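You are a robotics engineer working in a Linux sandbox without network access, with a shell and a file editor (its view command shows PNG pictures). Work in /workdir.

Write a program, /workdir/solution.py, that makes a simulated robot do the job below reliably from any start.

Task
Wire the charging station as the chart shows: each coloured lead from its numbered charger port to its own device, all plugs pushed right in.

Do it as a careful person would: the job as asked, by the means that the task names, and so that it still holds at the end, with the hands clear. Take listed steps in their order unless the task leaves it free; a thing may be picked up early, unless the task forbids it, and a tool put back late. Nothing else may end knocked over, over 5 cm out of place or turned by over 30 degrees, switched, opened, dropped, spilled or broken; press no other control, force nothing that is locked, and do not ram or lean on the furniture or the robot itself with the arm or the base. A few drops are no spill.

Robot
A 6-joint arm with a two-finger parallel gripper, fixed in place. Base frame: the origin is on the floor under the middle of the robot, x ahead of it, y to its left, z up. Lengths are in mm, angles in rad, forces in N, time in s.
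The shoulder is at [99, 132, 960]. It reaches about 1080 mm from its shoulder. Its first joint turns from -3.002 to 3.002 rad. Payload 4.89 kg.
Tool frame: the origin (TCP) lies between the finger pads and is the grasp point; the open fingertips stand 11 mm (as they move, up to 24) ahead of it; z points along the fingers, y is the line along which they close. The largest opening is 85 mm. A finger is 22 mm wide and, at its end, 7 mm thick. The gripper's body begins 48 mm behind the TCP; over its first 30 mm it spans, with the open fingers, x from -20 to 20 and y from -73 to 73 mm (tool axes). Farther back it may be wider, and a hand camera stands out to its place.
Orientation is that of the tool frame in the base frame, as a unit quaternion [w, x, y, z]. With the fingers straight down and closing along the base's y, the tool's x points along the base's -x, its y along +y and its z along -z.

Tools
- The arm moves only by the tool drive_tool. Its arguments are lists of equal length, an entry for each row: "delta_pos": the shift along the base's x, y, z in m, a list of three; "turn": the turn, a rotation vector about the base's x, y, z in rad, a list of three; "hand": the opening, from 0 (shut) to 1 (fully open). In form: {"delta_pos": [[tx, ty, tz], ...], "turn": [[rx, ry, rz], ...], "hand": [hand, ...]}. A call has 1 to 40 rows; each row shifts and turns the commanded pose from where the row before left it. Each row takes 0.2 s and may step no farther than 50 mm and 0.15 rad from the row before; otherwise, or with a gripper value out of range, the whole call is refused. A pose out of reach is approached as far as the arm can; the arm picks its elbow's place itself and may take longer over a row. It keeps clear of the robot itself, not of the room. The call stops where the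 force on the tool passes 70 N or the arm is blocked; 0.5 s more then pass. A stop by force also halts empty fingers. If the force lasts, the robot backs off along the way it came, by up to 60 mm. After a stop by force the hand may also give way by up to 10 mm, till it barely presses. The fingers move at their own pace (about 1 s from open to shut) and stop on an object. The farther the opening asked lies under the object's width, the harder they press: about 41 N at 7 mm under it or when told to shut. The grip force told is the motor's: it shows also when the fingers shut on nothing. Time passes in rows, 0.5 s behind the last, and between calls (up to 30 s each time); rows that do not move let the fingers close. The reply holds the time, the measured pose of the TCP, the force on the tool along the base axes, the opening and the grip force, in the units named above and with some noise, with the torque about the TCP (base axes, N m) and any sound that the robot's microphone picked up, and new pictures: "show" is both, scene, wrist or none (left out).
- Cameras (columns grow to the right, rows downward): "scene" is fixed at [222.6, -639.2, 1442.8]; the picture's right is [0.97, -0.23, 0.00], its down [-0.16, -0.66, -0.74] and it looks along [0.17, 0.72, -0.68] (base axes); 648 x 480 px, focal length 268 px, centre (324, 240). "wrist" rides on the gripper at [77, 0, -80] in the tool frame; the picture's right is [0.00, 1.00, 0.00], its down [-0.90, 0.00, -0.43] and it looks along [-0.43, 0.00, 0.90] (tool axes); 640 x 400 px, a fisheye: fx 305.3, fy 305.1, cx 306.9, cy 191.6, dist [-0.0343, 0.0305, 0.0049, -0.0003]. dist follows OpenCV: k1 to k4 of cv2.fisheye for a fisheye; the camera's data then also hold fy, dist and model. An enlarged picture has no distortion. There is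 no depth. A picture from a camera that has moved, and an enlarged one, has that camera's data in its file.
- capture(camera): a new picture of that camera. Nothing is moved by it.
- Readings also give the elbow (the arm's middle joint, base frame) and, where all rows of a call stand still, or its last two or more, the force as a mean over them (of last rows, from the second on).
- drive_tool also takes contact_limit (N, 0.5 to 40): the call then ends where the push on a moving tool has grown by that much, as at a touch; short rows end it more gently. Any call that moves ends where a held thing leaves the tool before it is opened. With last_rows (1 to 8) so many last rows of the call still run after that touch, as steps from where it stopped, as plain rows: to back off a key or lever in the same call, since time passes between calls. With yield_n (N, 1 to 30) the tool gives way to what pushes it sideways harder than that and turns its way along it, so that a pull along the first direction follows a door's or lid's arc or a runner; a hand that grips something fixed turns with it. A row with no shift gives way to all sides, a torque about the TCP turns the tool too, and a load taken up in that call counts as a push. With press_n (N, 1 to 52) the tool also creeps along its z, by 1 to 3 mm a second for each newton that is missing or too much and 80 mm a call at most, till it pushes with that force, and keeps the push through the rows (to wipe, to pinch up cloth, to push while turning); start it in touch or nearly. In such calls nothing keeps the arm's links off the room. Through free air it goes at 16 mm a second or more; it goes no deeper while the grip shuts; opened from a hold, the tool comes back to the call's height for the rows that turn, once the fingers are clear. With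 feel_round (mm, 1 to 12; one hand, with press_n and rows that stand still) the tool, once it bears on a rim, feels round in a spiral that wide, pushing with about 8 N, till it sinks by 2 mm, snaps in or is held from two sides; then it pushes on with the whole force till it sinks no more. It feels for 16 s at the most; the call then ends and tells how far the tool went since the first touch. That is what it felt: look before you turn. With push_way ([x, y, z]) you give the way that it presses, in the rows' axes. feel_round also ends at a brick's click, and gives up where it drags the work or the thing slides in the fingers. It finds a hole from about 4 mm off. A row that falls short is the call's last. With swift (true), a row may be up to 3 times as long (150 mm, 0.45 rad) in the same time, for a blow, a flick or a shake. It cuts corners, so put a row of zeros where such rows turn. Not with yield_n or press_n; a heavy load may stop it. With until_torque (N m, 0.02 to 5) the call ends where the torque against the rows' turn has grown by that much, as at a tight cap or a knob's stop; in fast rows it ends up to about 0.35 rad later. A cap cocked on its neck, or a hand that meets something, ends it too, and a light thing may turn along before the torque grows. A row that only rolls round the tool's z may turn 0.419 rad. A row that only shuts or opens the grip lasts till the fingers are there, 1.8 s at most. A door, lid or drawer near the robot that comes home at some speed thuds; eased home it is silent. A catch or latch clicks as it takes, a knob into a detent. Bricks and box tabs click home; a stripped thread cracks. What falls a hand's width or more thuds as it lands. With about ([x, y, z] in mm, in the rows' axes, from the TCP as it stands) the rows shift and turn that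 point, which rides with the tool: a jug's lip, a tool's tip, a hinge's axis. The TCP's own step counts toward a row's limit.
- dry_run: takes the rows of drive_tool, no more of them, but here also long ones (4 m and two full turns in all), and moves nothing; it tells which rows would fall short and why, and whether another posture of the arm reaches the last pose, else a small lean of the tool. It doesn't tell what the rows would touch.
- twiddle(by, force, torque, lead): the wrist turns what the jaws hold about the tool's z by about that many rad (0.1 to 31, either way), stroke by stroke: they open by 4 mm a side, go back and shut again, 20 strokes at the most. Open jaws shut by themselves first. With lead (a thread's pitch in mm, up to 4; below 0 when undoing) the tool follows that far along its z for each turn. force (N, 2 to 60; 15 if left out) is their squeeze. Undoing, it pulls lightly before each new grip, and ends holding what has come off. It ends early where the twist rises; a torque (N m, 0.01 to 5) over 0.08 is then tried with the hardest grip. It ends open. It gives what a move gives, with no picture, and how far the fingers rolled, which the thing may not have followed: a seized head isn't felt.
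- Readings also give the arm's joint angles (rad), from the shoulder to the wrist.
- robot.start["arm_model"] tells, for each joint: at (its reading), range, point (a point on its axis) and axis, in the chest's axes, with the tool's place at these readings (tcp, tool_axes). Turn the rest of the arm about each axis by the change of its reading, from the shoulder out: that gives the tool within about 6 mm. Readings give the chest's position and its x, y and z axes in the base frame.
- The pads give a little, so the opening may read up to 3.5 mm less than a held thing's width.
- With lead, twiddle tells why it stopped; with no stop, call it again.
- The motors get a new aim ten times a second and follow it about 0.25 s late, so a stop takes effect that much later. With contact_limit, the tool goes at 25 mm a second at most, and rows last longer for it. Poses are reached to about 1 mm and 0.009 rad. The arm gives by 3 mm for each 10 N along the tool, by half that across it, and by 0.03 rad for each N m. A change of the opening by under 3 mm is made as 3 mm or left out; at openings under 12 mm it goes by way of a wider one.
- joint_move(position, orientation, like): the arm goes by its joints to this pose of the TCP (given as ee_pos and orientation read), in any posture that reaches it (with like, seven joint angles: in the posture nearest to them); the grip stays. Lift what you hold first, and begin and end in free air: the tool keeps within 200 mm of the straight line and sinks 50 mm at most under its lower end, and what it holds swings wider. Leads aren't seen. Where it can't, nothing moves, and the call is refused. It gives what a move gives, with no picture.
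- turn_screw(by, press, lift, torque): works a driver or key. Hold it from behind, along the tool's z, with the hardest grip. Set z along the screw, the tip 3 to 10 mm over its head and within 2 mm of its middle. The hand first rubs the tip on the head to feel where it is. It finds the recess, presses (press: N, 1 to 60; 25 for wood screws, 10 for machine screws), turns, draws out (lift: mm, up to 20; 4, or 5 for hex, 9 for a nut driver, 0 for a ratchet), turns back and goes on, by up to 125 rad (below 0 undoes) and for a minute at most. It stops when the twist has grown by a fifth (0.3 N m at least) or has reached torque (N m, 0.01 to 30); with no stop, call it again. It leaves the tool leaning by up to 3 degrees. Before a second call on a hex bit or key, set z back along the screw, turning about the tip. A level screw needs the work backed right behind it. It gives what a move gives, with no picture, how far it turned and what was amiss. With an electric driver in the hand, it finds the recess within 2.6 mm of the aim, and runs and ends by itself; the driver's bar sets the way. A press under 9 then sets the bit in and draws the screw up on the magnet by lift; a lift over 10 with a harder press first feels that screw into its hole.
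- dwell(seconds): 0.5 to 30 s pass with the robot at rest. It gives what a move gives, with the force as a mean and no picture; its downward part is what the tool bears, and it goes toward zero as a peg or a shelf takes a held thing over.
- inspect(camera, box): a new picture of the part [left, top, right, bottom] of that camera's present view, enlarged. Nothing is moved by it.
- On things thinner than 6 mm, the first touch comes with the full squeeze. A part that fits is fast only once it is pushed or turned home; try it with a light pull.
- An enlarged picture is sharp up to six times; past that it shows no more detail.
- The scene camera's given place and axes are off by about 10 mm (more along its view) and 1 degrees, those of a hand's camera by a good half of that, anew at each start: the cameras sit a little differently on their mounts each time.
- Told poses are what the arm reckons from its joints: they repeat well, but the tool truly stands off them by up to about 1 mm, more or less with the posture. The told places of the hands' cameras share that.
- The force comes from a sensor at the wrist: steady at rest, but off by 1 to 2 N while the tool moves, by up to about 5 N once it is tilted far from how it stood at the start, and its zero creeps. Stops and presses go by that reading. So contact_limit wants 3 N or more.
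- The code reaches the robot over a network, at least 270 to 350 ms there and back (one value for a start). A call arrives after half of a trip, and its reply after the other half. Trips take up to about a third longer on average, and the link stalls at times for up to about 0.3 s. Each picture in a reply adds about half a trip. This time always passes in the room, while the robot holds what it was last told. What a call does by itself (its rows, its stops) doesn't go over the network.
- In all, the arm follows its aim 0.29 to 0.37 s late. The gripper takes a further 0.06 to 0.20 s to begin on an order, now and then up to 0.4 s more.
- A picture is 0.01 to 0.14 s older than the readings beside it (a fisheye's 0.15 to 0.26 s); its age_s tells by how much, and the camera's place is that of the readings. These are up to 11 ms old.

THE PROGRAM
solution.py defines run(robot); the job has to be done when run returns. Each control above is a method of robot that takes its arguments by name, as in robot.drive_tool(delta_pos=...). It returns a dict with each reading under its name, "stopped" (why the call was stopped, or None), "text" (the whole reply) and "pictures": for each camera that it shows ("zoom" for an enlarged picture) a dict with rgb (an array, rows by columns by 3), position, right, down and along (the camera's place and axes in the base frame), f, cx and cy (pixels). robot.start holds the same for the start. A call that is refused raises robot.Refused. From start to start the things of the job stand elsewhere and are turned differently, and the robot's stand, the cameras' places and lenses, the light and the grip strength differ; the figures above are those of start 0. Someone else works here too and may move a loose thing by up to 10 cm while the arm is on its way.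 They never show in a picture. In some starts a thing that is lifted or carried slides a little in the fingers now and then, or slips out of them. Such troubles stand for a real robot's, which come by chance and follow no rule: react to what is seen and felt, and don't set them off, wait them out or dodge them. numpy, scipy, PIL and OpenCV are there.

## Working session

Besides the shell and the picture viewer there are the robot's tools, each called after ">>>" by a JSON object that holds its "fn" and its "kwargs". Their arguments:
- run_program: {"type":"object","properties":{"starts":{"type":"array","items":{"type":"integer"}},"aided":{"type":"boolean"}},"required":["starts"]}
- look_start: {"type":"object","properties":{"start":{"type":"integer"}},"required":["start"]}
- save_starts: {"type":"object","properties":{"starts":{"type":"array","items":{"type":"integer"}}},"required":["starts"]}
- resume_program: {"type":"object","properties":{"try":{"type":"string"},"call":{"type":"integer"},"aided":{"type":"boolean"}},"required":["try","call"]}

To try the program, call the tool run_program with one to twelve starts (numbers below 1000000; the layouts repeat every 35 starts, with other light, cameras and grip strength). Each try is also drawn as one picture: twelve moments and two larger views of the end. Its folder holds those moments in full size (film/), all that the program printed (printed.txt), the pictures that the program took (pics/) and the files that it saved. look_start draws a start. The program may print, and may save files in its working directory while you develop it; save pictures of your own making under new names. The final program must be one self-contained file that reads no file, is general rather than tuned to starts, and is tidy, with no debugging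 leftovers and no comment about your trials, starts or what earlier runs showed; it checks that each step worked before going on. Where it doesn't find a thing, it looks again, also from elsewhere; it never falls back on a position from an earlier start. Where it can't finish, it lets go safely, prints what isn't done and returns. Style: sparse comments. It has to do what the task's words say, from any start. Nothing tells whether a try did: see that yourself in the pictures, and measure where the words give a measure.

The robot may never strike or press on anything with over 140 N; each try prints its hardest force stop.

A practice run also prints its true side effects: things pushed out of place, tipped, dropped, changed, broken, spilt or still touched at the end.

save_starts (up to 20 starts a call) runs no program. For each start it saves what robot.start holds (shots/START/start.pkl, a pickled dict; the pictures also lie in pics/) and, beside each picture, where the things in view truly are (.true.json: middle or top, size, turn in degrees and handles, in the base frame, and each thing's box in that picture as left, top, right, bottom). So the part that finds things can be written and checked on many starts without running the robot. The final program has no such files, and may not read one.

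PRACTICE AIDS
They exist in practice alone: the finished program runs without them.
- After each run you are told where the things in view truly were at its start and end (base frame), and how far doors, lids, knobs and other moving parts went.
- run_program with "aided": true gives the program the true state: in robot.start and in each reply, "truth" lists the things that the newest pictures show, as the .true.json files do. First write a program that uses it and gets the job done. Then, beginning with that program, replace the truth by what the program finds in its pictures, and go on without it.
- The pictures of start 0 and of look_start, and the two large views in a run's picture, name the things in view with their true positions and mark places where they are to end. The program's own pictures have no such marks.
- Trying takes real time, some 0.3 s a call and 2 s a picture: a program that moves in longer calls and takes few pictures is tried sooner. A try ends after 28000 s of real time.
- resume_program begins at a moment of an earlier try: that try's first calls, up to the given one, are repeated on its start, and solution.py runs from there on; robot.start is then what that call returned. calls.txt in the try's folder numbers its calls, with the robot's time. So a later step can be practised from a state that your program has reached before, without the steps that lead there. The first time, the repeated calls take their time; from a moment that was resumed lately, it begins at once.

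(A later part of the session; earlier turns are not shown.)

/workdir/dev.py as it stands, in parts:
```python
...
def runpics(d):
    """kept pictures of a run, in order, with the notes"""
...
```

View /workdir/v/a.png

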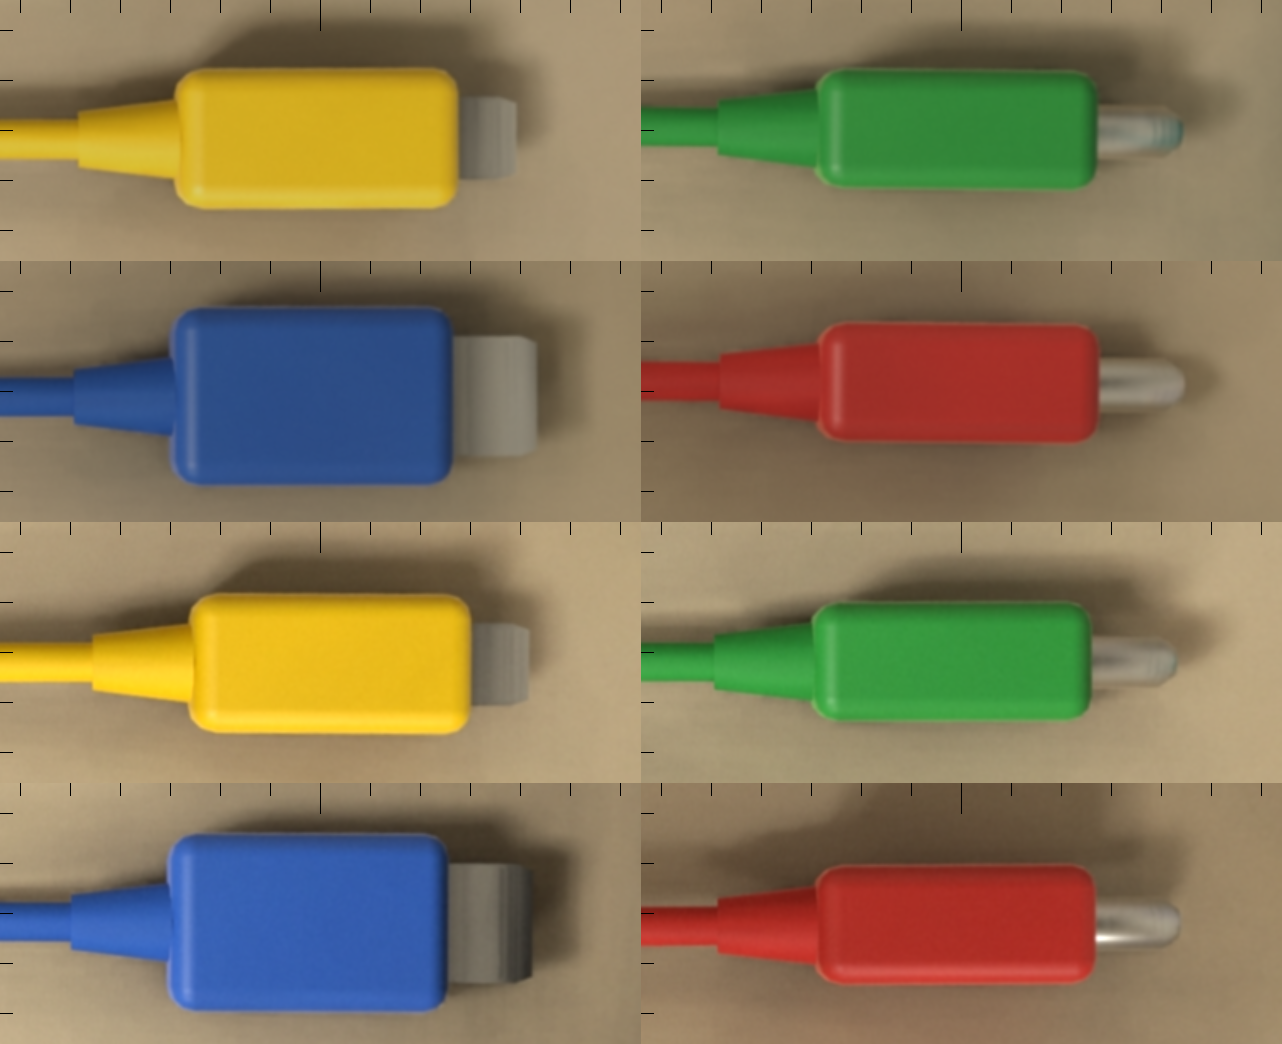

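```bash
cd /workdir && ls && cat build.py mk.py dev.py mont.py && for f in src/*.py; do echo "=== $f"; cat $f; done
```

```text
base.py
build.py
dev.py
exp1.py
mk.py
mont.py
pics
runs
shots
solution.py
src
start0
t1.py
t2.py
t3.py
t4.py
v
import sys,mk
s=mk.source()
if len(sys.argv)>1 and sys.argv[1]=='final':
    s=''.join(l for l in s.splitlines(True) if '#DEV' not in l)
elif len(sys.argv)>1: s+='\n'+open(sys.argv[1]).read()
open('solution.py','w').write(s); compile(s,'solution.py','exec')
import glob
def source(): return ''.join(open(f).read() for f in sorted(glob.glob('/workdir/src/*.py')))
import json,cv2,numpy as np
from scipy.spatial.transform import Rotation as Rot
from scipy.optimize import least_squares
S=np.array([[1,-1,0],[1,1,0],[0,0,2**.5]])/2**.5
def load(p):
    d=json.load(open(p+'.json')); d={k:(np.array(v) if isinstance(v,list) else v) for k,v in d.items()}
    d['rgb']=cv2.imread(p+'.png')[...,::-1].copy(); return d
def campose(d,c=np.zeros(6)):
    R=np.column_stack([d['right'],d['down'],d['along']]); U,_,V=np.linalg.svd(R); R=U@V
    return S@(d['position']+R@c[:3]), S@R@Rot.from_rotvec(c[3:6]).as_matrix()
def proj(d,X,c=np.zeros(6)):
    p,R=campose(d,c); Y=(np.asarray(X,float)-p)@R
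    if 'dist' in d:
        r=np.hypot(Y[...,0],Y[...,1])+1e-9; t=np.arctan2(r,Y[...,2]); k=d['dist']
        s=t*(1+k[0]*t**2+k[1]*t**4+k[2]*t**6+k[3]*t**8)/r
    else: s=1/Y[...,2]
    return np.stack([d['f']*Y[...,0]*s+d['cx'],d.get('fy',d['f'])*Y[...,1]*s+d['cy']],-1)
def rect(d,o,ex,ey,w,h,c=np.zeros(6)):
    j,i=np.meshgrid(np.arange(w),np.arange(h)); X=np.array(o,float)+j[...,None]*np.array(ex,float)+i[...,None]*np.array(ey,float)
    m=proj(d,X,c).astype(np.float32); return cv2.remap(d['rgb'],m[...,0],m[...,1],cv2.INTER_CUBIC)
import glob,pickle,os
def runpics(d):
    """kept pictures of a run, in order, with the notes"""
    N=pickle.load(open(d+'/notes.pkl','rb'))
    files=sorted(f[:-5] for f in glob.glob(d+'/pics/*.json') if not os.path.basename(f).startswith('000') and 'scene' not in f)
    out=[];i=0
    for k in N['kept']:
        while i<len(files):
            j=json.load(open(files[i]+'.json')); i+=1
            if np.allclose(j['position'],k['position'],atol=.06) and abs(j['f']-k['f'])<.1 and abs(j['cx']-k['cx'])<.1: out.append(files[i-1]); break
        else: out.append(None)
    class L:
        files=out
        def __getitem__(s,i): return dict(N['kept'][i],rgb=cv2.imread(out[i]+'.png')[...,::-1].copy())
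        def __len__(s): return len(out)
    return L(),N['notes']
import sys,cv2,numpy as np
def mont(ims,cols,out,scale=1):
    ims=[cv2.imread(i) if isinstance(i,str) else i for i in ims]
    h=max(i.shape[0] for i in ims);w=max(i.shape[1] for i in ims)
    rows=(len(ims)+cols-1)//cols
    M=np.zeros((rows*h,cols*w,3),np.uint8)
    for k,i in enumerate(ims):
        M[k//cols*h:k//cols*h+i.shape[0],k%cols*w:k%cols*w+i.shape[1]]=i
    if scale!=1: M=cv2.resize(M,None,fx=scale,fy=scale,interpolation=cv2.INTER_AREA if scale<1 else cv2.INTER_CUBIC)
    cv2.imwrite(out,M)
if __name__=='__main__':
    mont(sys.argv[4:],int(sys.argv[2]),sys.argv[1],float(sys.argv[3]))
=== src/a_head.py
"""Wires the charging station: every lead from its charger port to its device."""
import cv2
import numpy as np
from scipy.optimize import least_squares
from scipy.spatial.transform import Rotation

UP = np.array([0.0, 0.0, 1.0])
TABLE_GUESS = 740.0
TABLE_TINT = np.array([1.15, 1.0, 0.78])
PORT_HEIGHT = 28.0
BOX_HEIGHT = 44.0

# Sockets: kind, and rough place along the row of faces, leftward from the charger's middle.
SOCKETS = {
    "port 1": ("wide", 60), "port 2": ("wide", 20), "port 3": ("wide", -20), "port 4": ("wide", -60),
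    "face brush": ("narrow", 175), "mirror": ("round", 310),
    "wax warmer": ("round", -175), "toothbrush": ("narrow", -310),
}
CHARGER = ["port 1", "port 2", "port 3", "port 4"]
CHART = {
    "blue": ("port 1", "face brush"), "red": ("port 2", "mirror"),
    "green": ("port 3", "wax warmer"), "yellow": ("port 4", "toothbrush"),
}


class Failure(Exception):
    pass


def rot(vector):
    return Rotation.from_rotvec(vector).as_matrix()


def rotvec(matrix):
    return Rotation.from_matrix(matrix).as_rotvec()


def heading(yaw):
    return np.array([np.cos(yaw), np.sin(yaw), 0.0])


def wrap(angle):
    return (angle + np.pi) % (2 * np.pi) - np.pi


def level_axes(yaw, pitch=0.0, roll=0.0):
    """Columns: ahead, left, up. A positive pitch raises the nose."""
    return rot([0, 0, yaw]) @ rot([0, -pitch, 0]) @ rot([roll, 0, 0])


def hand_axes(yaw, pitch=0.0, roll=0.0):
    """Fingers down, with the camera behind them and looking along yaw."""
    return rot([0, 0, yaw]) @ rot([roll, 0, 0]) @ rot([0, -pitch, 0]) @ np.diag([-1.0, 1.0, -1.0])


=== src/a_zdev.py
import pickle #DEV
S = np.array([[1, -1, 0], [1, 1, 0], [0, 0, 2 ** .5]]) / 2 ** .5 #DEV
LOG = [] #DEV
KEPT = [] #DEV
def log(*a): #DEV
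    LOG.append(' '.join(str(x) for x in a)) #DEV
def keep(p): #DEV
    KEPT.append({k: v for k, v in p.items() if k != 'rgb'}); log('PIC', len(KEPT) - 1) #DEV
NOTES = [] #DEV
def note(**k): #DEV
    NOTES.append(dict(k, pic=len(KEPT) - 1)) #DEV
def dump(): #DEV
    open('log.txt', 'w').write('\n'.join(LOG) + '\n'); pickle.dump(dict(kept=KEPT, notes=NOTES), open('notes.pkl', 'wb')) #DEV
np.set_printoptions(suppress=True, linewidth=200) #DEV
=== src/b_view.py
# ---------------------------------------------------------------- pictures

class Camera:
    """A picture's camera; fix is the shift and turn by which it sits off its told place."""

    def __init__(self, picture, fix):
        self.picture = picture
        told = np.column_stack([picture["right"], picture["down"], picture["along"]])
        told = Rotation.from_matrix(told).as_matrix()
        self.place = np.asarray(picture["position"], float) + told @ fix[:3]
        self.axes = told @ rot(fix[3:])

    def project(self, points):
        pic = self.picture
        local = (np.asarray(points, float) - self.place) @ self.axes
        if pic.get("dist") is not None:
            radius = np.hypot(local[..., 0], local[..., 1]) + 1e-9
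            angle = np.minimum(np.arctan2(radius, local[..., 2]), 1.6)
            scale = angle * (1 + sum(k * angle ** (2 * i + 2) for i, k in enumerate(pic["dist"]))) / radius
        else:
            scale = 1 / np.maximum(local[..., 2], 1e-3)
        return np.stack([pic["f"] * local[..., 0] * scale + pic["cx"],
                         pic.get("fy", pic["f"]) * local[..., 1] * scale + pic["cy"]], -1)

    def sample(self, image, points, outside=0.0):
        pixels = np.clip(self.project(points), -1e4, 1e4).astype(np.float32)
        return cv2.remap(image, pixels[..., 0], pixels[..., 1], cv2.INTER_LINEAR,
                         borderMode=cv2.BORDER_CONSTANT, borderValue=(outside,) * 3)

    def sees(self, points, margin=0):
        pixels = self.project(points)
        rows, cols = self.picture["rgb"].shape[:2]
        return ((pixels >= margin) & (pixels <= [cols - 1 - margin, rows - 1 - margin])).all(-1)


def grid(centre, right, down, half_cols, half_rows):
    cols, rows = np.meshgrid(np.arange(-half_cols, half_cols + 1), np.arange(-half_rows, half_rows + 1))
    return centre + cols[..., None] * right + rows[..., None] * down


def balanced(rgb, gains, blur=0.8):
    return cv2.GaussianBlur(rgb.astype(np.float32), (0, 0), blur) * gains.astype(np.float32)


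def ramp(value, low, high):
    return np.clip((value - low) / (high - low), 0, 1).astype(np.float32)


def table_gains(rgb):
    """Channel gains that give the table, which fills most of the picture's middle, its known tint."""
    rows, cols = rgb.shape[:2]
    colour = np.median(rgb[:rows // 2, cols // 4:3 * cols // 4].reshape(-1, 3), axis=0)
    return 130 * TABLE_TINT / np.maximum(colour, 1)


=== src/c_station.py
# ---------------------------------------------------------------- the station

def find_row(camera, gains):
    """Rough middle of the charger's face and the way into it, from the colours of the boxes' tops."""
    step, half = 5.0, 130
    centre = camera.place + camera.axes[:, 2] * (TABLE_GUESS - camera.place[2]) / camera.axes[2, 2]
    centre[2] = TABLE_GUESS + BOX_HEIGHT
    image = balanced(camera.picture["rgb"], gains)
    red, green, blue = np.moveaxis(image + 8, -1, 0)
    teal = ramp(np.minimum(green, blue) / red, 1.3, 1.9) * ramp(-np.abs(np.log(blue / green)), -0.4, -0.2)
    dark = ramp(-image.max(-1), -95, -65)
    cool = ramp(blue / green, 0.84, 0.93) * ramp(-image.max(-1) / np.maximum(image.min(-1), 1), -1.7, -1.45)
    pink = cool * ramp(red / green, 1.18, 1.28)
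    white = cool * ramp(green, 140, 170) * (1 - pink)
    table = ramp(-blue / green, -0.92, -0.84) * ramp(green, 70, 100)
    layers = np.dstack([teal, dark, pink, white]), table
    best = (-np.inf, None, None)
    bearing = np.arctan2(centre[1], centre[0])
    for yaw in bearing + np.radians(np.arange(-75, 76, 2)):
        ahead, left, _ = level_axes(yaw).T
        points = grid(centre, left * step, ahead * step, half, half)
        tops, bare = (camera.sample(layer, points) for layer in layers)

        def mean(layer, u0, u1, v, width):
            box = cv2.blur(layer, (int(width / step) | 1, int((u1 - u0) / step) | 1))
            return np.roll(box, (-round((u0 + u1) / 2 / step), -round(v / step)), (0, 1))

        score = (1.5 * mean(tops[..., 0], -10, 45, -175, 85) + 1.5 * mean(tops[..., 1], -10, 65, 0, 165)
                 + 0.5 * mean(tops[..., 2], -10, 80, 310, 80) + 0.5 * mean(tops[..., 3], -10, 60, -310, 75)
                 + mean(bare, -60, -20, -60, 320))
        row, col = np.unravel_index(score.argmax(), score.shape)
        if score[row, col] > best[0]:
            best = (score[row, col], points[row, col] - UP * BOX_HEIGHT, yaw)
    return best


MARK_STEP = 0.2


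def socket_template(kind):
    x, y = np.meshgrid(np.arange(-50, 51) * MARK_STEP, np.arange(-30, 31) * MARK_STEP)
    if kind == "round":
        inside = 3.3 - np.hypot(x, y)
    else:
        half = {"wide": (6.7, 2.9), "narrow": (4.8, 1.9)}[kind]
        inside = np.minimum(half[0] - np.abs(x), half[1] - np.abs(y))
    hole, rim = ramp(inside, -0.1, 0.1), ramp(inside, -0.8, -0.6)
    return cv2.GaussianBlur(rim - hole if kind == "wide" else 1 - hole, (0, 0), 1.8)


def socket_marks(camera, kind, guess, yaw, reach, count=1):
    """The best matches of a socket's mouth on the upright plane through guess: (score, point)."""
    template = socket_template(kind)
    left = level_axes(yaw)[:, 1]
    cols, rows = (int(r / MARK_STEP) for r in reach)
    points = grid(guess, -left * MARK_STEP, -UP * MARK_STEP, cols + 50, rows + 30)
    grey = camera.picture["rgb"].astype(np.float32).mean(-1)
    face = cv2.GaussianBlur(camera.sample(grey, points), (0, 0), 1.2)
    score = cv2.matchTemplate(face, template, cv2.TM_CCOEFF_NORMED)
    inner = points[30:-30, 50:-50]
    score[~camera.sees(inner - left * 8, 4) | ~camera.sees(inner + left * 8, 4)] = -1
    marks = []
    for _ in range(count):
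        row, col = np.unravel_index(score.argmax(), score.shape)
        peak = score[row, col]
        near = (slice(max(row - 4, 0), row + 5), slice(max(col - 4, 0), col + 5))
        weight = np.maximum(score[near] - peak + 0.04, 0)
        marks.append((peak, np.tensordot(weight, inner[near], 2) / weight.sum()))
        score[max(row - 60, 0):row + 60, max(col - 90, 0):col + 90] = -1
    return marks


class Station:
    def __init__(self, origin, yaw):
        self.origin, self.yaw = origin, yaw
        self.offsets = {name: np.array([0.0, side, PORT_HEIGHT]) for name, (_, side) in SOCKETS.items()}

    @property
    def axes(self):
        return level_axes(self.yaw)

    def at(self, ahead, left, up):
        return self.origin + self.axes @ [ahead, left, up]

    def local(self, points):
        return (points - self.origin) @ self.axes

    def socket(self, name):
        return self.at(*self.offsets[name])

    def adjust(self, sightings, fix):
        """Fits the sockets' places and the camera's seat to all sightings; gives the seat and the misfits."""
        devices = [name for name in SOCKETS if name not in CHARGER]
        start = np.concatenate([fix, self.origin, [self.yaw], *[self.offsets[n][:2] for n in devices]])

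        def unpack(x):
            self.origin, self.yaw = x[6:9].copy(), x[9]
            for name, offset in zip(devices, x[10:].reshape(-1, 2)):
                self.offsets[name][:2] = offset

        def misfits(x):
            unpack(x)
            errors = []
            for name, picture, pixel in sightings:
                camera, point = Camera(picture, x[:6]), self.socket(name)
                depth = (point - camera.place) @ camera.axes[:, 2]
                errors.append((camera.project(point) - pixel) * depth / picture["f"])
            return np.array(errors)

        def residuals(x):
            expected = np.ravel([(0, SOCKETS[name][1]) for name in devices])
            return np.concatenate([misfits(x).ravel() / 0.25, x[:3] / 6, x[3:6] / 0.012,
                                   [(x[8] - TABLE_GUESS) / 8], (x[10:] - expected) / 8])

        scale = np.r_[[1] * 3, [0.005] * 3, [1] * 3, 0.005, [1] * 8]
        x = least_squares(residuals, start, x_scale=scale, loss="soft_l1", f_scale=2.0).x
        return x[:6], np.linalg.norm(misfits(x), axis=1)


=== src/e_arm.py
# ---------------------------------------------------------------- the arm

def pose_of(reply):
    w, x, y, z = reply["orientation"]
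    return np.array(reply["ee_pos"], float), Rotation.from_quat([x, y, z, w]).as_matrix()


class Arm:
    def __init__(self, robot):
        self.robot = robot
        self.reply = robot.start
        self.place, self.axes = pose_of(self.reply)
        self.aim = self.place, self.axes
        self.opening = self.reply["grip_width"]
        self.fix = np.zeros(6)
        self.lens = robot.start["pictures"]["wrist"]
        told = Camera(self.lens, self.fix)
        self.mount = (told.place - self.place) @ self.axes, self.axes.T @ told.axes

        model = robot.start["arm_model"]
        points, axes = np.array(model["point"]), np.array(model["axis"])
        self.hub = np.array(robot.start["chest position"]) + points[0]
        self.stretch = sum(np.linalg.norm(np.cross(points[b] - points[a], axes[1])) for a, b in ((1, 3), (3, 4)))
        self.sidestep = (points[5] - points[0]) @ axes[1]
        self.wrist_link = abs((points[6] - points[5]) @ axes[5])
        self.hand_length = (model["tcp"] - points[5]) @ np.array(model["tool_axes"])[2]

    def spare_reach(self, place, axes):
        wrist = place - self.hand_length * axes[:, 2] - self.hub
        swing = np.arctan2(wrist[1], wrist[0]) - np.arcsin(min(self.sidestep / np.hypot(*wrist[:2]), 1))
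        side = heading(swing + np.pi / 2)
        link = np.cross(axes[:, 2], side)
        link *= self.wrist_link / np.linalg.norm(link)
        return self.stretch - np.linalg.norm(wrist - self.sidestep * side - link)

    def take(self, reply):
        self.reply = reply
        self.place, self.axes = pose_of(reply)

    @property
    def force(self):
        return np.array(self.reply.get("mean force", self.reply["ft_force"]), float)

    @property
    def width(self):
        return self.reply["grip_width"]

    def move(self, place=None, axes=None, opening=None, step=45.0, rest=0, loaded=False, **options):
        """A straight move; unless loaded, the aim is then reckoned anew from a pose that is off it."""
        place = self.aim[0] if place is None else np.asarray(place, float)
        axes = self.aim[1] if axes is None else axes
        if opening is not None:
            self.opening = opening
        shift, turn = place - self.aim[0], rotvec(axes @ self.aim[1].T)
        rows = int(min(np.ceil(max(np.linalg.norm(shift) / step, np.linalg.norm(turn) / 0.13, 1)), 40 - rest))
        still = [[0.0, 0.0, 0.0]] * rest
        self.take(self.robot.drive_tool(
            delta_pos=[(shift / rows / 1000).tolist()] * rows + still,
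            turn=[(turn / rows).tolist()] * rows + still,
            hand=[float(np.clip(self.opening / 85, 0, 1))] * (rows + rest), **options))
        stopped = self.reply["stopped"]
        astray = np.linalg.norm(self.place - place) > 1.3 or np.linalg.norm(rotvec(self.axes @ axes.T)) > 0.012
        self.aim = (self.place, self.axes) if stopped or (astray and not loaded) else (place, axes)
        log('move', np.round(S @ self.place, 1), np.round(S @ (self.place - place), 1), np.round(S @ rotvec(self.axes @ axes.T), 3), np.round(S @ self.force, 1), self.width, options, stopped or '', [l for l in self.reply['text'].split('\n')[1:] if 'sound' in l or 'felt' in l or 'click' in l]) #DEV
        return not stopped

    def settle(self, place, axes, **options):
        """Moves there and corrects what is left."""
        for _ in range(3):
            if not self.move(place, axes, rest=1, **options):
                return False
            if np.linalg.norm(self.place - place) < 0.8 and np.linalg.norm(rotvec(self.axes @ axes.T)) < 0.01:
                break
            self.aim = self.place, self.axes
        return np.linalg.norm(self.place - place) < 2.5

    def camera_pose(self, place, axes):
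        seat = axes @ self.mount[1]
        return place + axes @ self.mount[0] + seat @ self.fix[:3], seat @ rot(self.fix[3:])

    def viewing_place(self, target, axes, distance, dip=0.0):
        """The tool's place at which target lies dip below the middle of the picture."""
        offset, view = self.camera_pose(np.zeros(3), axes)
        return target - distance * view @ [0, np.sin(dip), np.cos(dip)] - offset

    def look(self):
        picture = self.robot.capture(camera="wrist")["pictures"]["wrist"]
        keep(picture) #DEV
        return Camera(picture, self.fix)

    def zoom(self, points, margin=6):
        """An enlarged picture that takes in these points."""
        seat = self.axes @ self.mount[1]
        lens = dict(self.lens, position=self.place + self.axes @ self.mount[0],
                    right=seat[:, 0], down=seat[:, 1], along=seat[:, 2])
        pixels = Camera(lens, self.fix).project(points).reshape(-1, 2)
        size = np.array(self.lens["rgb"].shape[1::-1])
        half = np.minimum(np.maximum(np.ptp(pixels, axis=0) / 2 + margin, 40), size / 2)
        middle = np.clip((pixels.min(0) + pixels.max(0)) / 2, half, size - half)
        box = [int(round(value)) for value in (*(middle - half), *(middle + half))]
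        picture = self.robot.inspect(camera="wrist", box=box)["pictures"]["zoom"]
        keep(picture) #DEV
        return Camera(picture, self.fix)


def corners(centre, axes, half):
    signs = np.array([[x, y, z] for x in (-1, 1) for y in (-1, 1) for z in (-1, 1)])
    return centre + (signs * half) @ axes.T


=== src/f_survey.py
# ---------------------------------------------------------------- the job

class Survey:
    """Finds the station and, from its sockets, how the hand camera sits."""

    def __init__(self, arm):
        self.arm = arm
        self.station = None
        self.gains = None
        self.sightings = []

    def run(self):
        arm = self.arm
        high = TABLE_GUESS + 410
        for bearing, radius in ((-0.33, 690), (-0.55, 620), (0.0, 620), (-1.0, 650), (0.6, 650), (-0.3, 520)):
            arm.move([*arm.place[:2], max(arm.place[2], high - 60)], opening=85)
            arm.move(heading(bearing) * radius + UP * high, hand_axes(bearing), rest=1)
            camera = arm.look()
            self.gains = table_gains(camera.picture["rgb"])
            score, origin, yaw = find_row(camera, self.gains)
            log('row', score, S @ origin, np.degrees(yaw)) #DEV
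            if score < 2.6:
                continue
            self.station = Station(origin, yaw)
            self.sightings, arm.fix = [], np.zeros(6)
            if self.find_charger() and self.measure():
                return
        raise Failure("the charging station was not found")

    def view(self, target, turn, pitch, distance, dip=0.0):
        arm = self.arm
        while True:
            axes = hand_axes(self.station.yaw + turn, pitch)
            place = arm.viewing_place(target, axes, distance, dip)
            if arm.spare_reach(place, axes) > 15 or pitch > 0.7:
                return arm.move(place, axes, rest=1)
            pitch += 0.05

    def find_charger(self):
        arm, station = self.arm, self.station
        for turn, pitch, distance in ((0, 0.3, 330), (0.2, 0.45, 300), (-0.2, 0.2, 300)):
            middle = station.at(0, 0, PORT_HEIGHT)
            self.view(middle, turn, pitch, distance)
            camera = arm.zoom(corners(middle, station.axes, [0, 100, 45]))
            for depth in (0, 20, -20):
                guess = station.at(depth, 0, PORT_HEIGHT)
                marks = socket_marks(camera, "wide", guess, station.yaw, (95, 40), 4)
                rays = np.array([point - camera.place for _, point in marks])
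                points = camera.place + rays * (guess[2] - camera.place[2]) / rays[:, 2:]
                order = np.argsort(-station.local(points)[:, 1])
                gaps = np.diff(points[order], axis=0)
                log('charger', [round(float(s), 2) for s, _ in marks], gaps.round(1).tolist()) #DEV
                if (min(score for score, _ in marks) > 0.45 and np.abs(gaps - gaps.mean(0)).max() < 2.5
                        and abs(np.linalg.norm(gaps.mean(0)) - 40) < 5):
                    station.origin = points.mean(0) - UP * PORT_HEIGHT
                    station.yaw = np.arctan2(*gaps.mean(0)[1::-1]) + np.pi / 2
                    for name, index in zip(CHARGER, order):
                        self.sightings.append((name, camera.picture, camera.project(marks[index][1])))
                    return True
        return False

    def sight(self, names, reach):
        arm, station = self.arm, self.station
        spots = [corners(station.socket(name), station.axes, [0, reach[0] + 10, reach[1] + 6]) for name in names]
        camera = arm.zoom(np.concatenate(spots))
        found = 0
        for name in names:
            score, point = socket_marks(camera, SOCKETS[name][0], station.socket(name), station.yaw, reach)[0]
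            log('sight', name, round(float(score), 2), station.local(point).round(1)) #DEV
            if score > (0.55 if name in CHARGER else 0.7):
                self.sightings.append((name, camera.picture, camera.project(point)))
                found += 1
        arm.fix, misfits = station.adjust(self.sightings, arm.fix)
        log('adjust', arm.fix.round(4), (S @ station.origin).round(1), np.degrees(station.yaw).round(2), misfits.max().round(2)) #DEV
        return found

    def measure(self):
        station = self.station
        views = ((0.6, 0.3, 230, 0.0), (0, 0.65, 240, 0.0), (-0.6, 0.3, 230, 0.0), (0, 0.0, 210, 0.13))
        found = 0
        for turn, pitch, distance, dip in views:
            self.view(station.at(0, 0, PORT_HEIGHT), turn, pitch, distance, dip)
            found += self.sight(CHARGER, (12, 10))
        if found < 10:
            return False
        for name in ("toothbrush", "wax warmer", "face brush", "mirror"):
            for turn, pitch in ((0, 0.25), (0.3, 0.4), (-0.3, 0.4)):
                self.view(station.socket(name), turn, pitch, 210, 0.1)
                if self.sight([name], (22, 12)):
                    break
            else:
                return False
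        self.arm.fix, misfits = station.adjust(self.sightings, self.arm.fix)
        log('offsets', {n: o.round(1).tolist() for n, o in station.offsets.items()}, misfits.round(2)) #DEV
        return np.percentile(misfits, 80) < 1.0
```

```bash
cd /workdir && cat exp1.py && ls runs runs/008_start0 runs/008_start0/pics | head -150
```

```text
def run(robot):
    try:
        arm=Arm(robot); sv=Survey(arm); sv.run(); st=sv.station
        note(kind='survey',fix=arm.fix,origin=st.origin,yaw=st.yaw,gains=sv.gains,offsets=st.offsets,mount=arm.mount)
        print((S@st.origin).round(1),np.degrees(st.yaw).round(2),arm.fix.round(4))
        arm.move(st.at(-200,0,330),hand_axes(st.yaw,-0.05),rest=1)
        arm.look(); r=robot.capture(camera='wrist'); T={t['name']:t for t in r['truth']}
        note(kind='over',truth=T)
        for side in(-1,1):
            arm.zoom(corners(st.at(-150,side*200,0),st.axes,[160,230,0])); note(kind='overzoom',truth=T)
        for name in ('yellow narrow plug','green round plug','blue wide plug','red round plug'):
            t=T[name]; c=np.array(t['centre']); yaw=np.radians(t['yaw']+90)
            ax=hand_axes(yaw); p=arm.viewing_place(c,ax,175,-0.3)
            if arm.spare_reach(p,ax)<10: continue
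            arm.move(p,ax,rest=1,opening=t['size'][0]+12)
            arm.zoom(corners(c,level_axes(yaw),[45,40,0])); note(kind='top',name=name,truth=t)
            arm.move(c+UP*65,ax,rest=1)
            arm.zoom(corners(c,level_axes(yaw),[35,28,6])); note(kind='pre',name=name,truth=t)
            arm.move(c+UP*100)
    finally: dump()
runs:
002_start1
004_start0
005_start0
006_start0
006_start10
006_start23
006_start3
007_start1
007_start14
007_start16
007_start18
007_start19
007_start23
007_start26
007_start29
007_start30
007_start33
007_start5
007_start9
008_start0
008_start16
008_start23
008_start9

runs/008_start0:
calls.txt
film
film.png
log.txt
notes.pkl
pics
printed.txt
solution.py

runs/008_start0/pics:
000_scene.json
000_scene.png
000_wrist.json
000_wrist.png
003_wrist.json
003_wrist.png
006_zoom.json
006_zoom.png
008_zoom.json
008_zoom.png
011_zoom.json
011_zoom.png
013_zoom.json
013_zoom.png
016_zoom.json
016_zoom.png
018_zoom.json
018_zoom.png
021_zoom.json
021_zoom.png
023_zoom.json
023_zoom.png
026_zoom.json
026_zoom.png
028_wrist.json
028_wrist.png
029_wrist.json
029_wrist.png
030_zoom.json
030_zoom.png
032_zoom.json
032_zoom.png
034_zoom.json
034_zoom.png
037_zoom.json
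037_zoom.png
040_zoom.json
040_zoom.png
043_zoom.json
043_zoom.png
046_zoom.json
046_zoom.png
049_zoom.json
049_zoom.png
052_zoom.json
052_zoom.png
055_zoom.json
055_zoom.png
```

```bash
cd /workdir && d=runs/008_start0/pics && python3 mont.py v/a.png 3 0.8 $d/028_wrist.png $d/030_zoom.png $d/032_zoom.png $d/034_zoom.png $d/037_zoom.png $d/040_zoom.png $d/043_zoom.png $d/046_zoom.png $d/049_zoom.png && python3 -c "
from dev import *
P,N=runpics('runs/008_start0')
for n in N: print(n['kind'],n['pic'],n.get('name'),P.files[n['pic']], P[n['pic']]['rgb'].shape, P[n['pic']]['f'])
print(N[1]['truth'].keys())
print(N[1]['truth']['blue wide plug'])
"; nproc; free -g
```

```text
survey 9 None runs/008_start0/pics/026_zoom (640, 640, 3) 1736.3
over 10 None runs/008_start0/pics/028_wrist (400, 640, 3) 305.3
overzoom 11 None runs/008_start0/pics/030_zoom (640, 640, 3) 466.6
overzoom 12 None runs/008_start0/pics/032_zoom (640, 640, 3) 479.6
top 13 yellow narrow plug runs/008_start0/pics/034_zoom (640, 640, 3) 1029.8
pre 14 yellow narrow plug runs/008_start0/pics/037_zoom (640, 640, 3) 1438.3
top 15 green round plug runs/008_start0/pics/040_zoom (640, 640, 3) 1021.7
pre 16 green round plug runs/008_start0/pics/043_zoom (640, 640, 3) 1448.4
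top 17 blue wide plug runs/008_start0/pics/046_zoom (640, 640, 3) 1024.7
pre 18 blue wide plug runs/008_start0/pics/049_zoom (640, 640, 3) 1438.3
top 19 red round plug runs/008_start0/pics/052_zoom (640, 640, 3) 1017.4
pre 20 red round plug runs/008_start0/pics/055_zoom (640, 640, 3) 1438.3
dict_keys(['red lead', 'red wide plug', 'red round plug', 'blue lead', 'blue wide plug', 'blue narrow plug', 'yellow lead', 'yellow wide plug', 'yellow narrow plug', 'green lead', 'green wide plug', 'green round plug', 'face brush'])
{'name': 'blue wide plug', 'centre': [706.0, -249.0, 745.0], 'size': [18.0, 11.0, 47.0], 'yaw': -143.0, 'tilt': 90, 'foot_top_z': [740.0, 751.0]}
2
               total        used        free      shared  buff/cache   available
Mem:               3           0           3           0           0           3
Swap:              0           0           0
```

View /workdir/v/a.png

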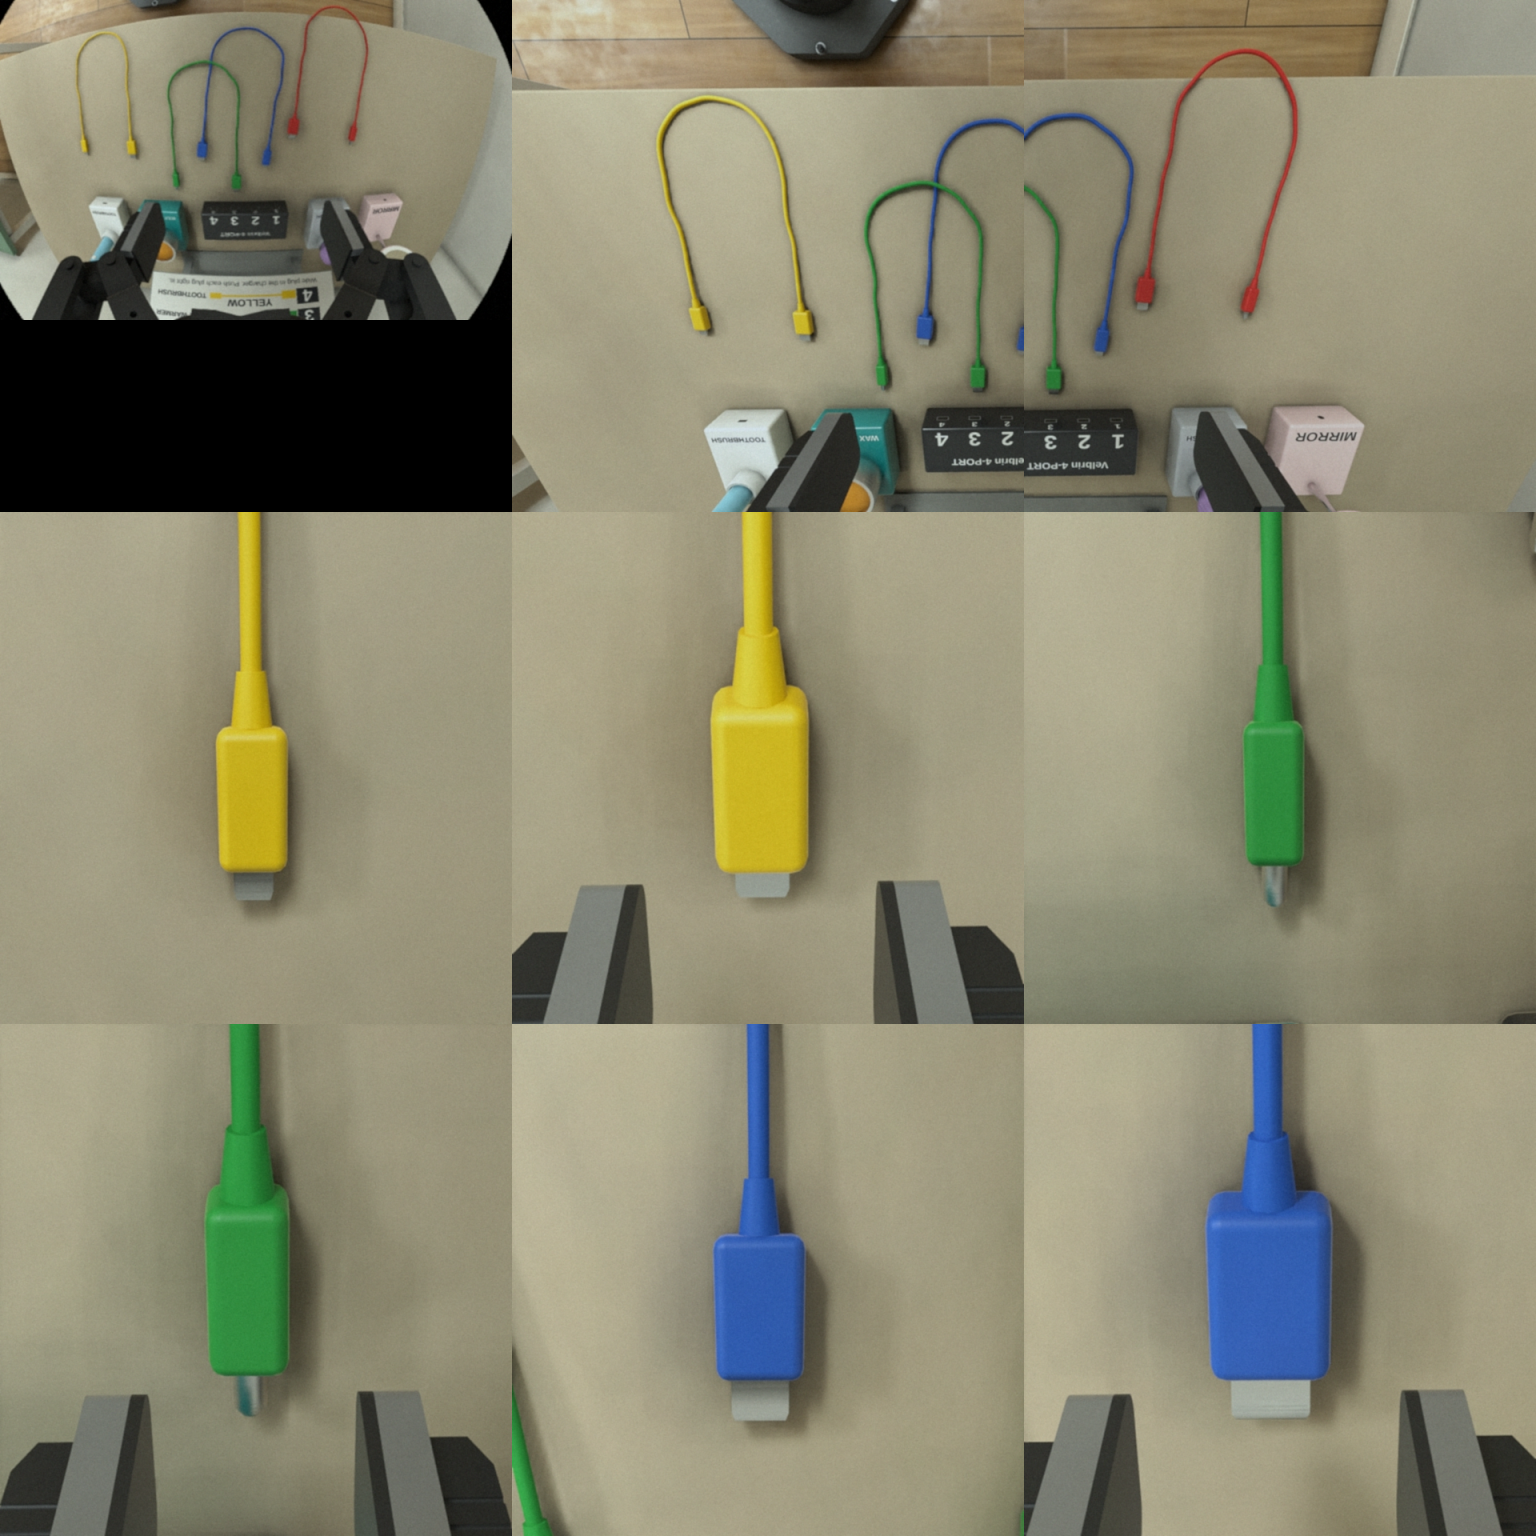

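```bash
cd /workdir && d=runs/006_start23/pics && ls $d | grep png | tr '\n' ' ' && python3 mont.py v/a.png 4 0.55 $(ls $d/*zoom.png | head -12); cat base.py | head -120
```

```text
000_scene.png 000_wrist.png 002_scene.png 002_wrist.png 003_wrist.png 006_wrist.png 015_zoom.png 019_zoom.png 024_wrist.png 033_zoom.png 037_zoom.png 042_wrist.png 051_zoom.png 055_zoom.png 060_wrist.png 069_zoom.png 073_zoom.png 078_wrist.png 087_zoom.png 091_zoom.png 095_wrist.png 104_zoom.png 108_zoom.png 112_wrist.png 121_zoom.png 124_zoom.png 129_wrist.png 137_zoom.png 141_zoom.png 144_scene.png 144_wrist.png import numpy as np, cv2
from scipy.spatial.transform import Rotation as Rot
u=np.array([1,-1,0])/2**.5; v=np.array([1,1,0])/2**.5; z=np.array([0,0,1.])
S=np.array([u,v,z]); YAW=-np.pi/4
P=lambda a,b,c:a*u+b*v+c*z
def pose_of(r):
    w,x,y,z=r['orientation']
    return np.array(r['ee_pos'],float), Rot.from_quat([x,y,z,w]).as_matrix()

def tool_rot(yaw,tilt=0.):
    u=np.array([np.cos(yaw),np.sin(yaw),0]); v=np.array([-u[1],u[0],0]); d=np.array([0,0,-1.])
    z=d*np.cos(tilt)+u*np.sin(tilt)
    return np.column_stack([np.cross(v,z),v,z])

class Arm:
    def __init__(s,robot):
        s.robot=robot; s.last=robot.start; s.p,s.R=pose_of(robot.start); s.hand=1.
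    def go(s,p=None,R=None,hand=None,step=40,settle=1,**kw):
        R=s.R if R is None else R
        p=s.p if p is None else p
        if hand is not None: s.hand=hand/85
        d=np.array(p,float)-s.p; w=Rot.from_matrix(R@s.R.T).as_rotvec()
        n=max(1,int(np.ceil(max(np.linalg.norm(d)/step,np.linalg.norm(w)/.13))))
        r=s.robot.drive_tool(delta_pos=[list(d/n/1000)]*n+[[0,0,0]]*settle,turn=[list(w/n)]*n+[[0,0,0]]*settle,hand=[s.hand]*(n+settle),**kw)
        s.last=r; s.p,s.R=np.array(p,float),R
        q,Q=pose_of(r)
        print('go',np.round(S@q,1),np.round(S@(q-s.p),1),np.round(S@Rot.from_matrix(Q@R.T).as_rotvec(),4),r['stopped'],(S@r['ft_force']).round(1),(S@r['wrist_torque']).round(2),r['grip_width'],r['finger_force'],[l for l in r['text'].split('\n') if ':' not in l or 'sound' in l or 'felt' in l])
        if r['stopped']: s.p,s.R=q,Q
        return r
    def zoom(s,box): return s.robot.inspect(camera='wrist',box=box)
```

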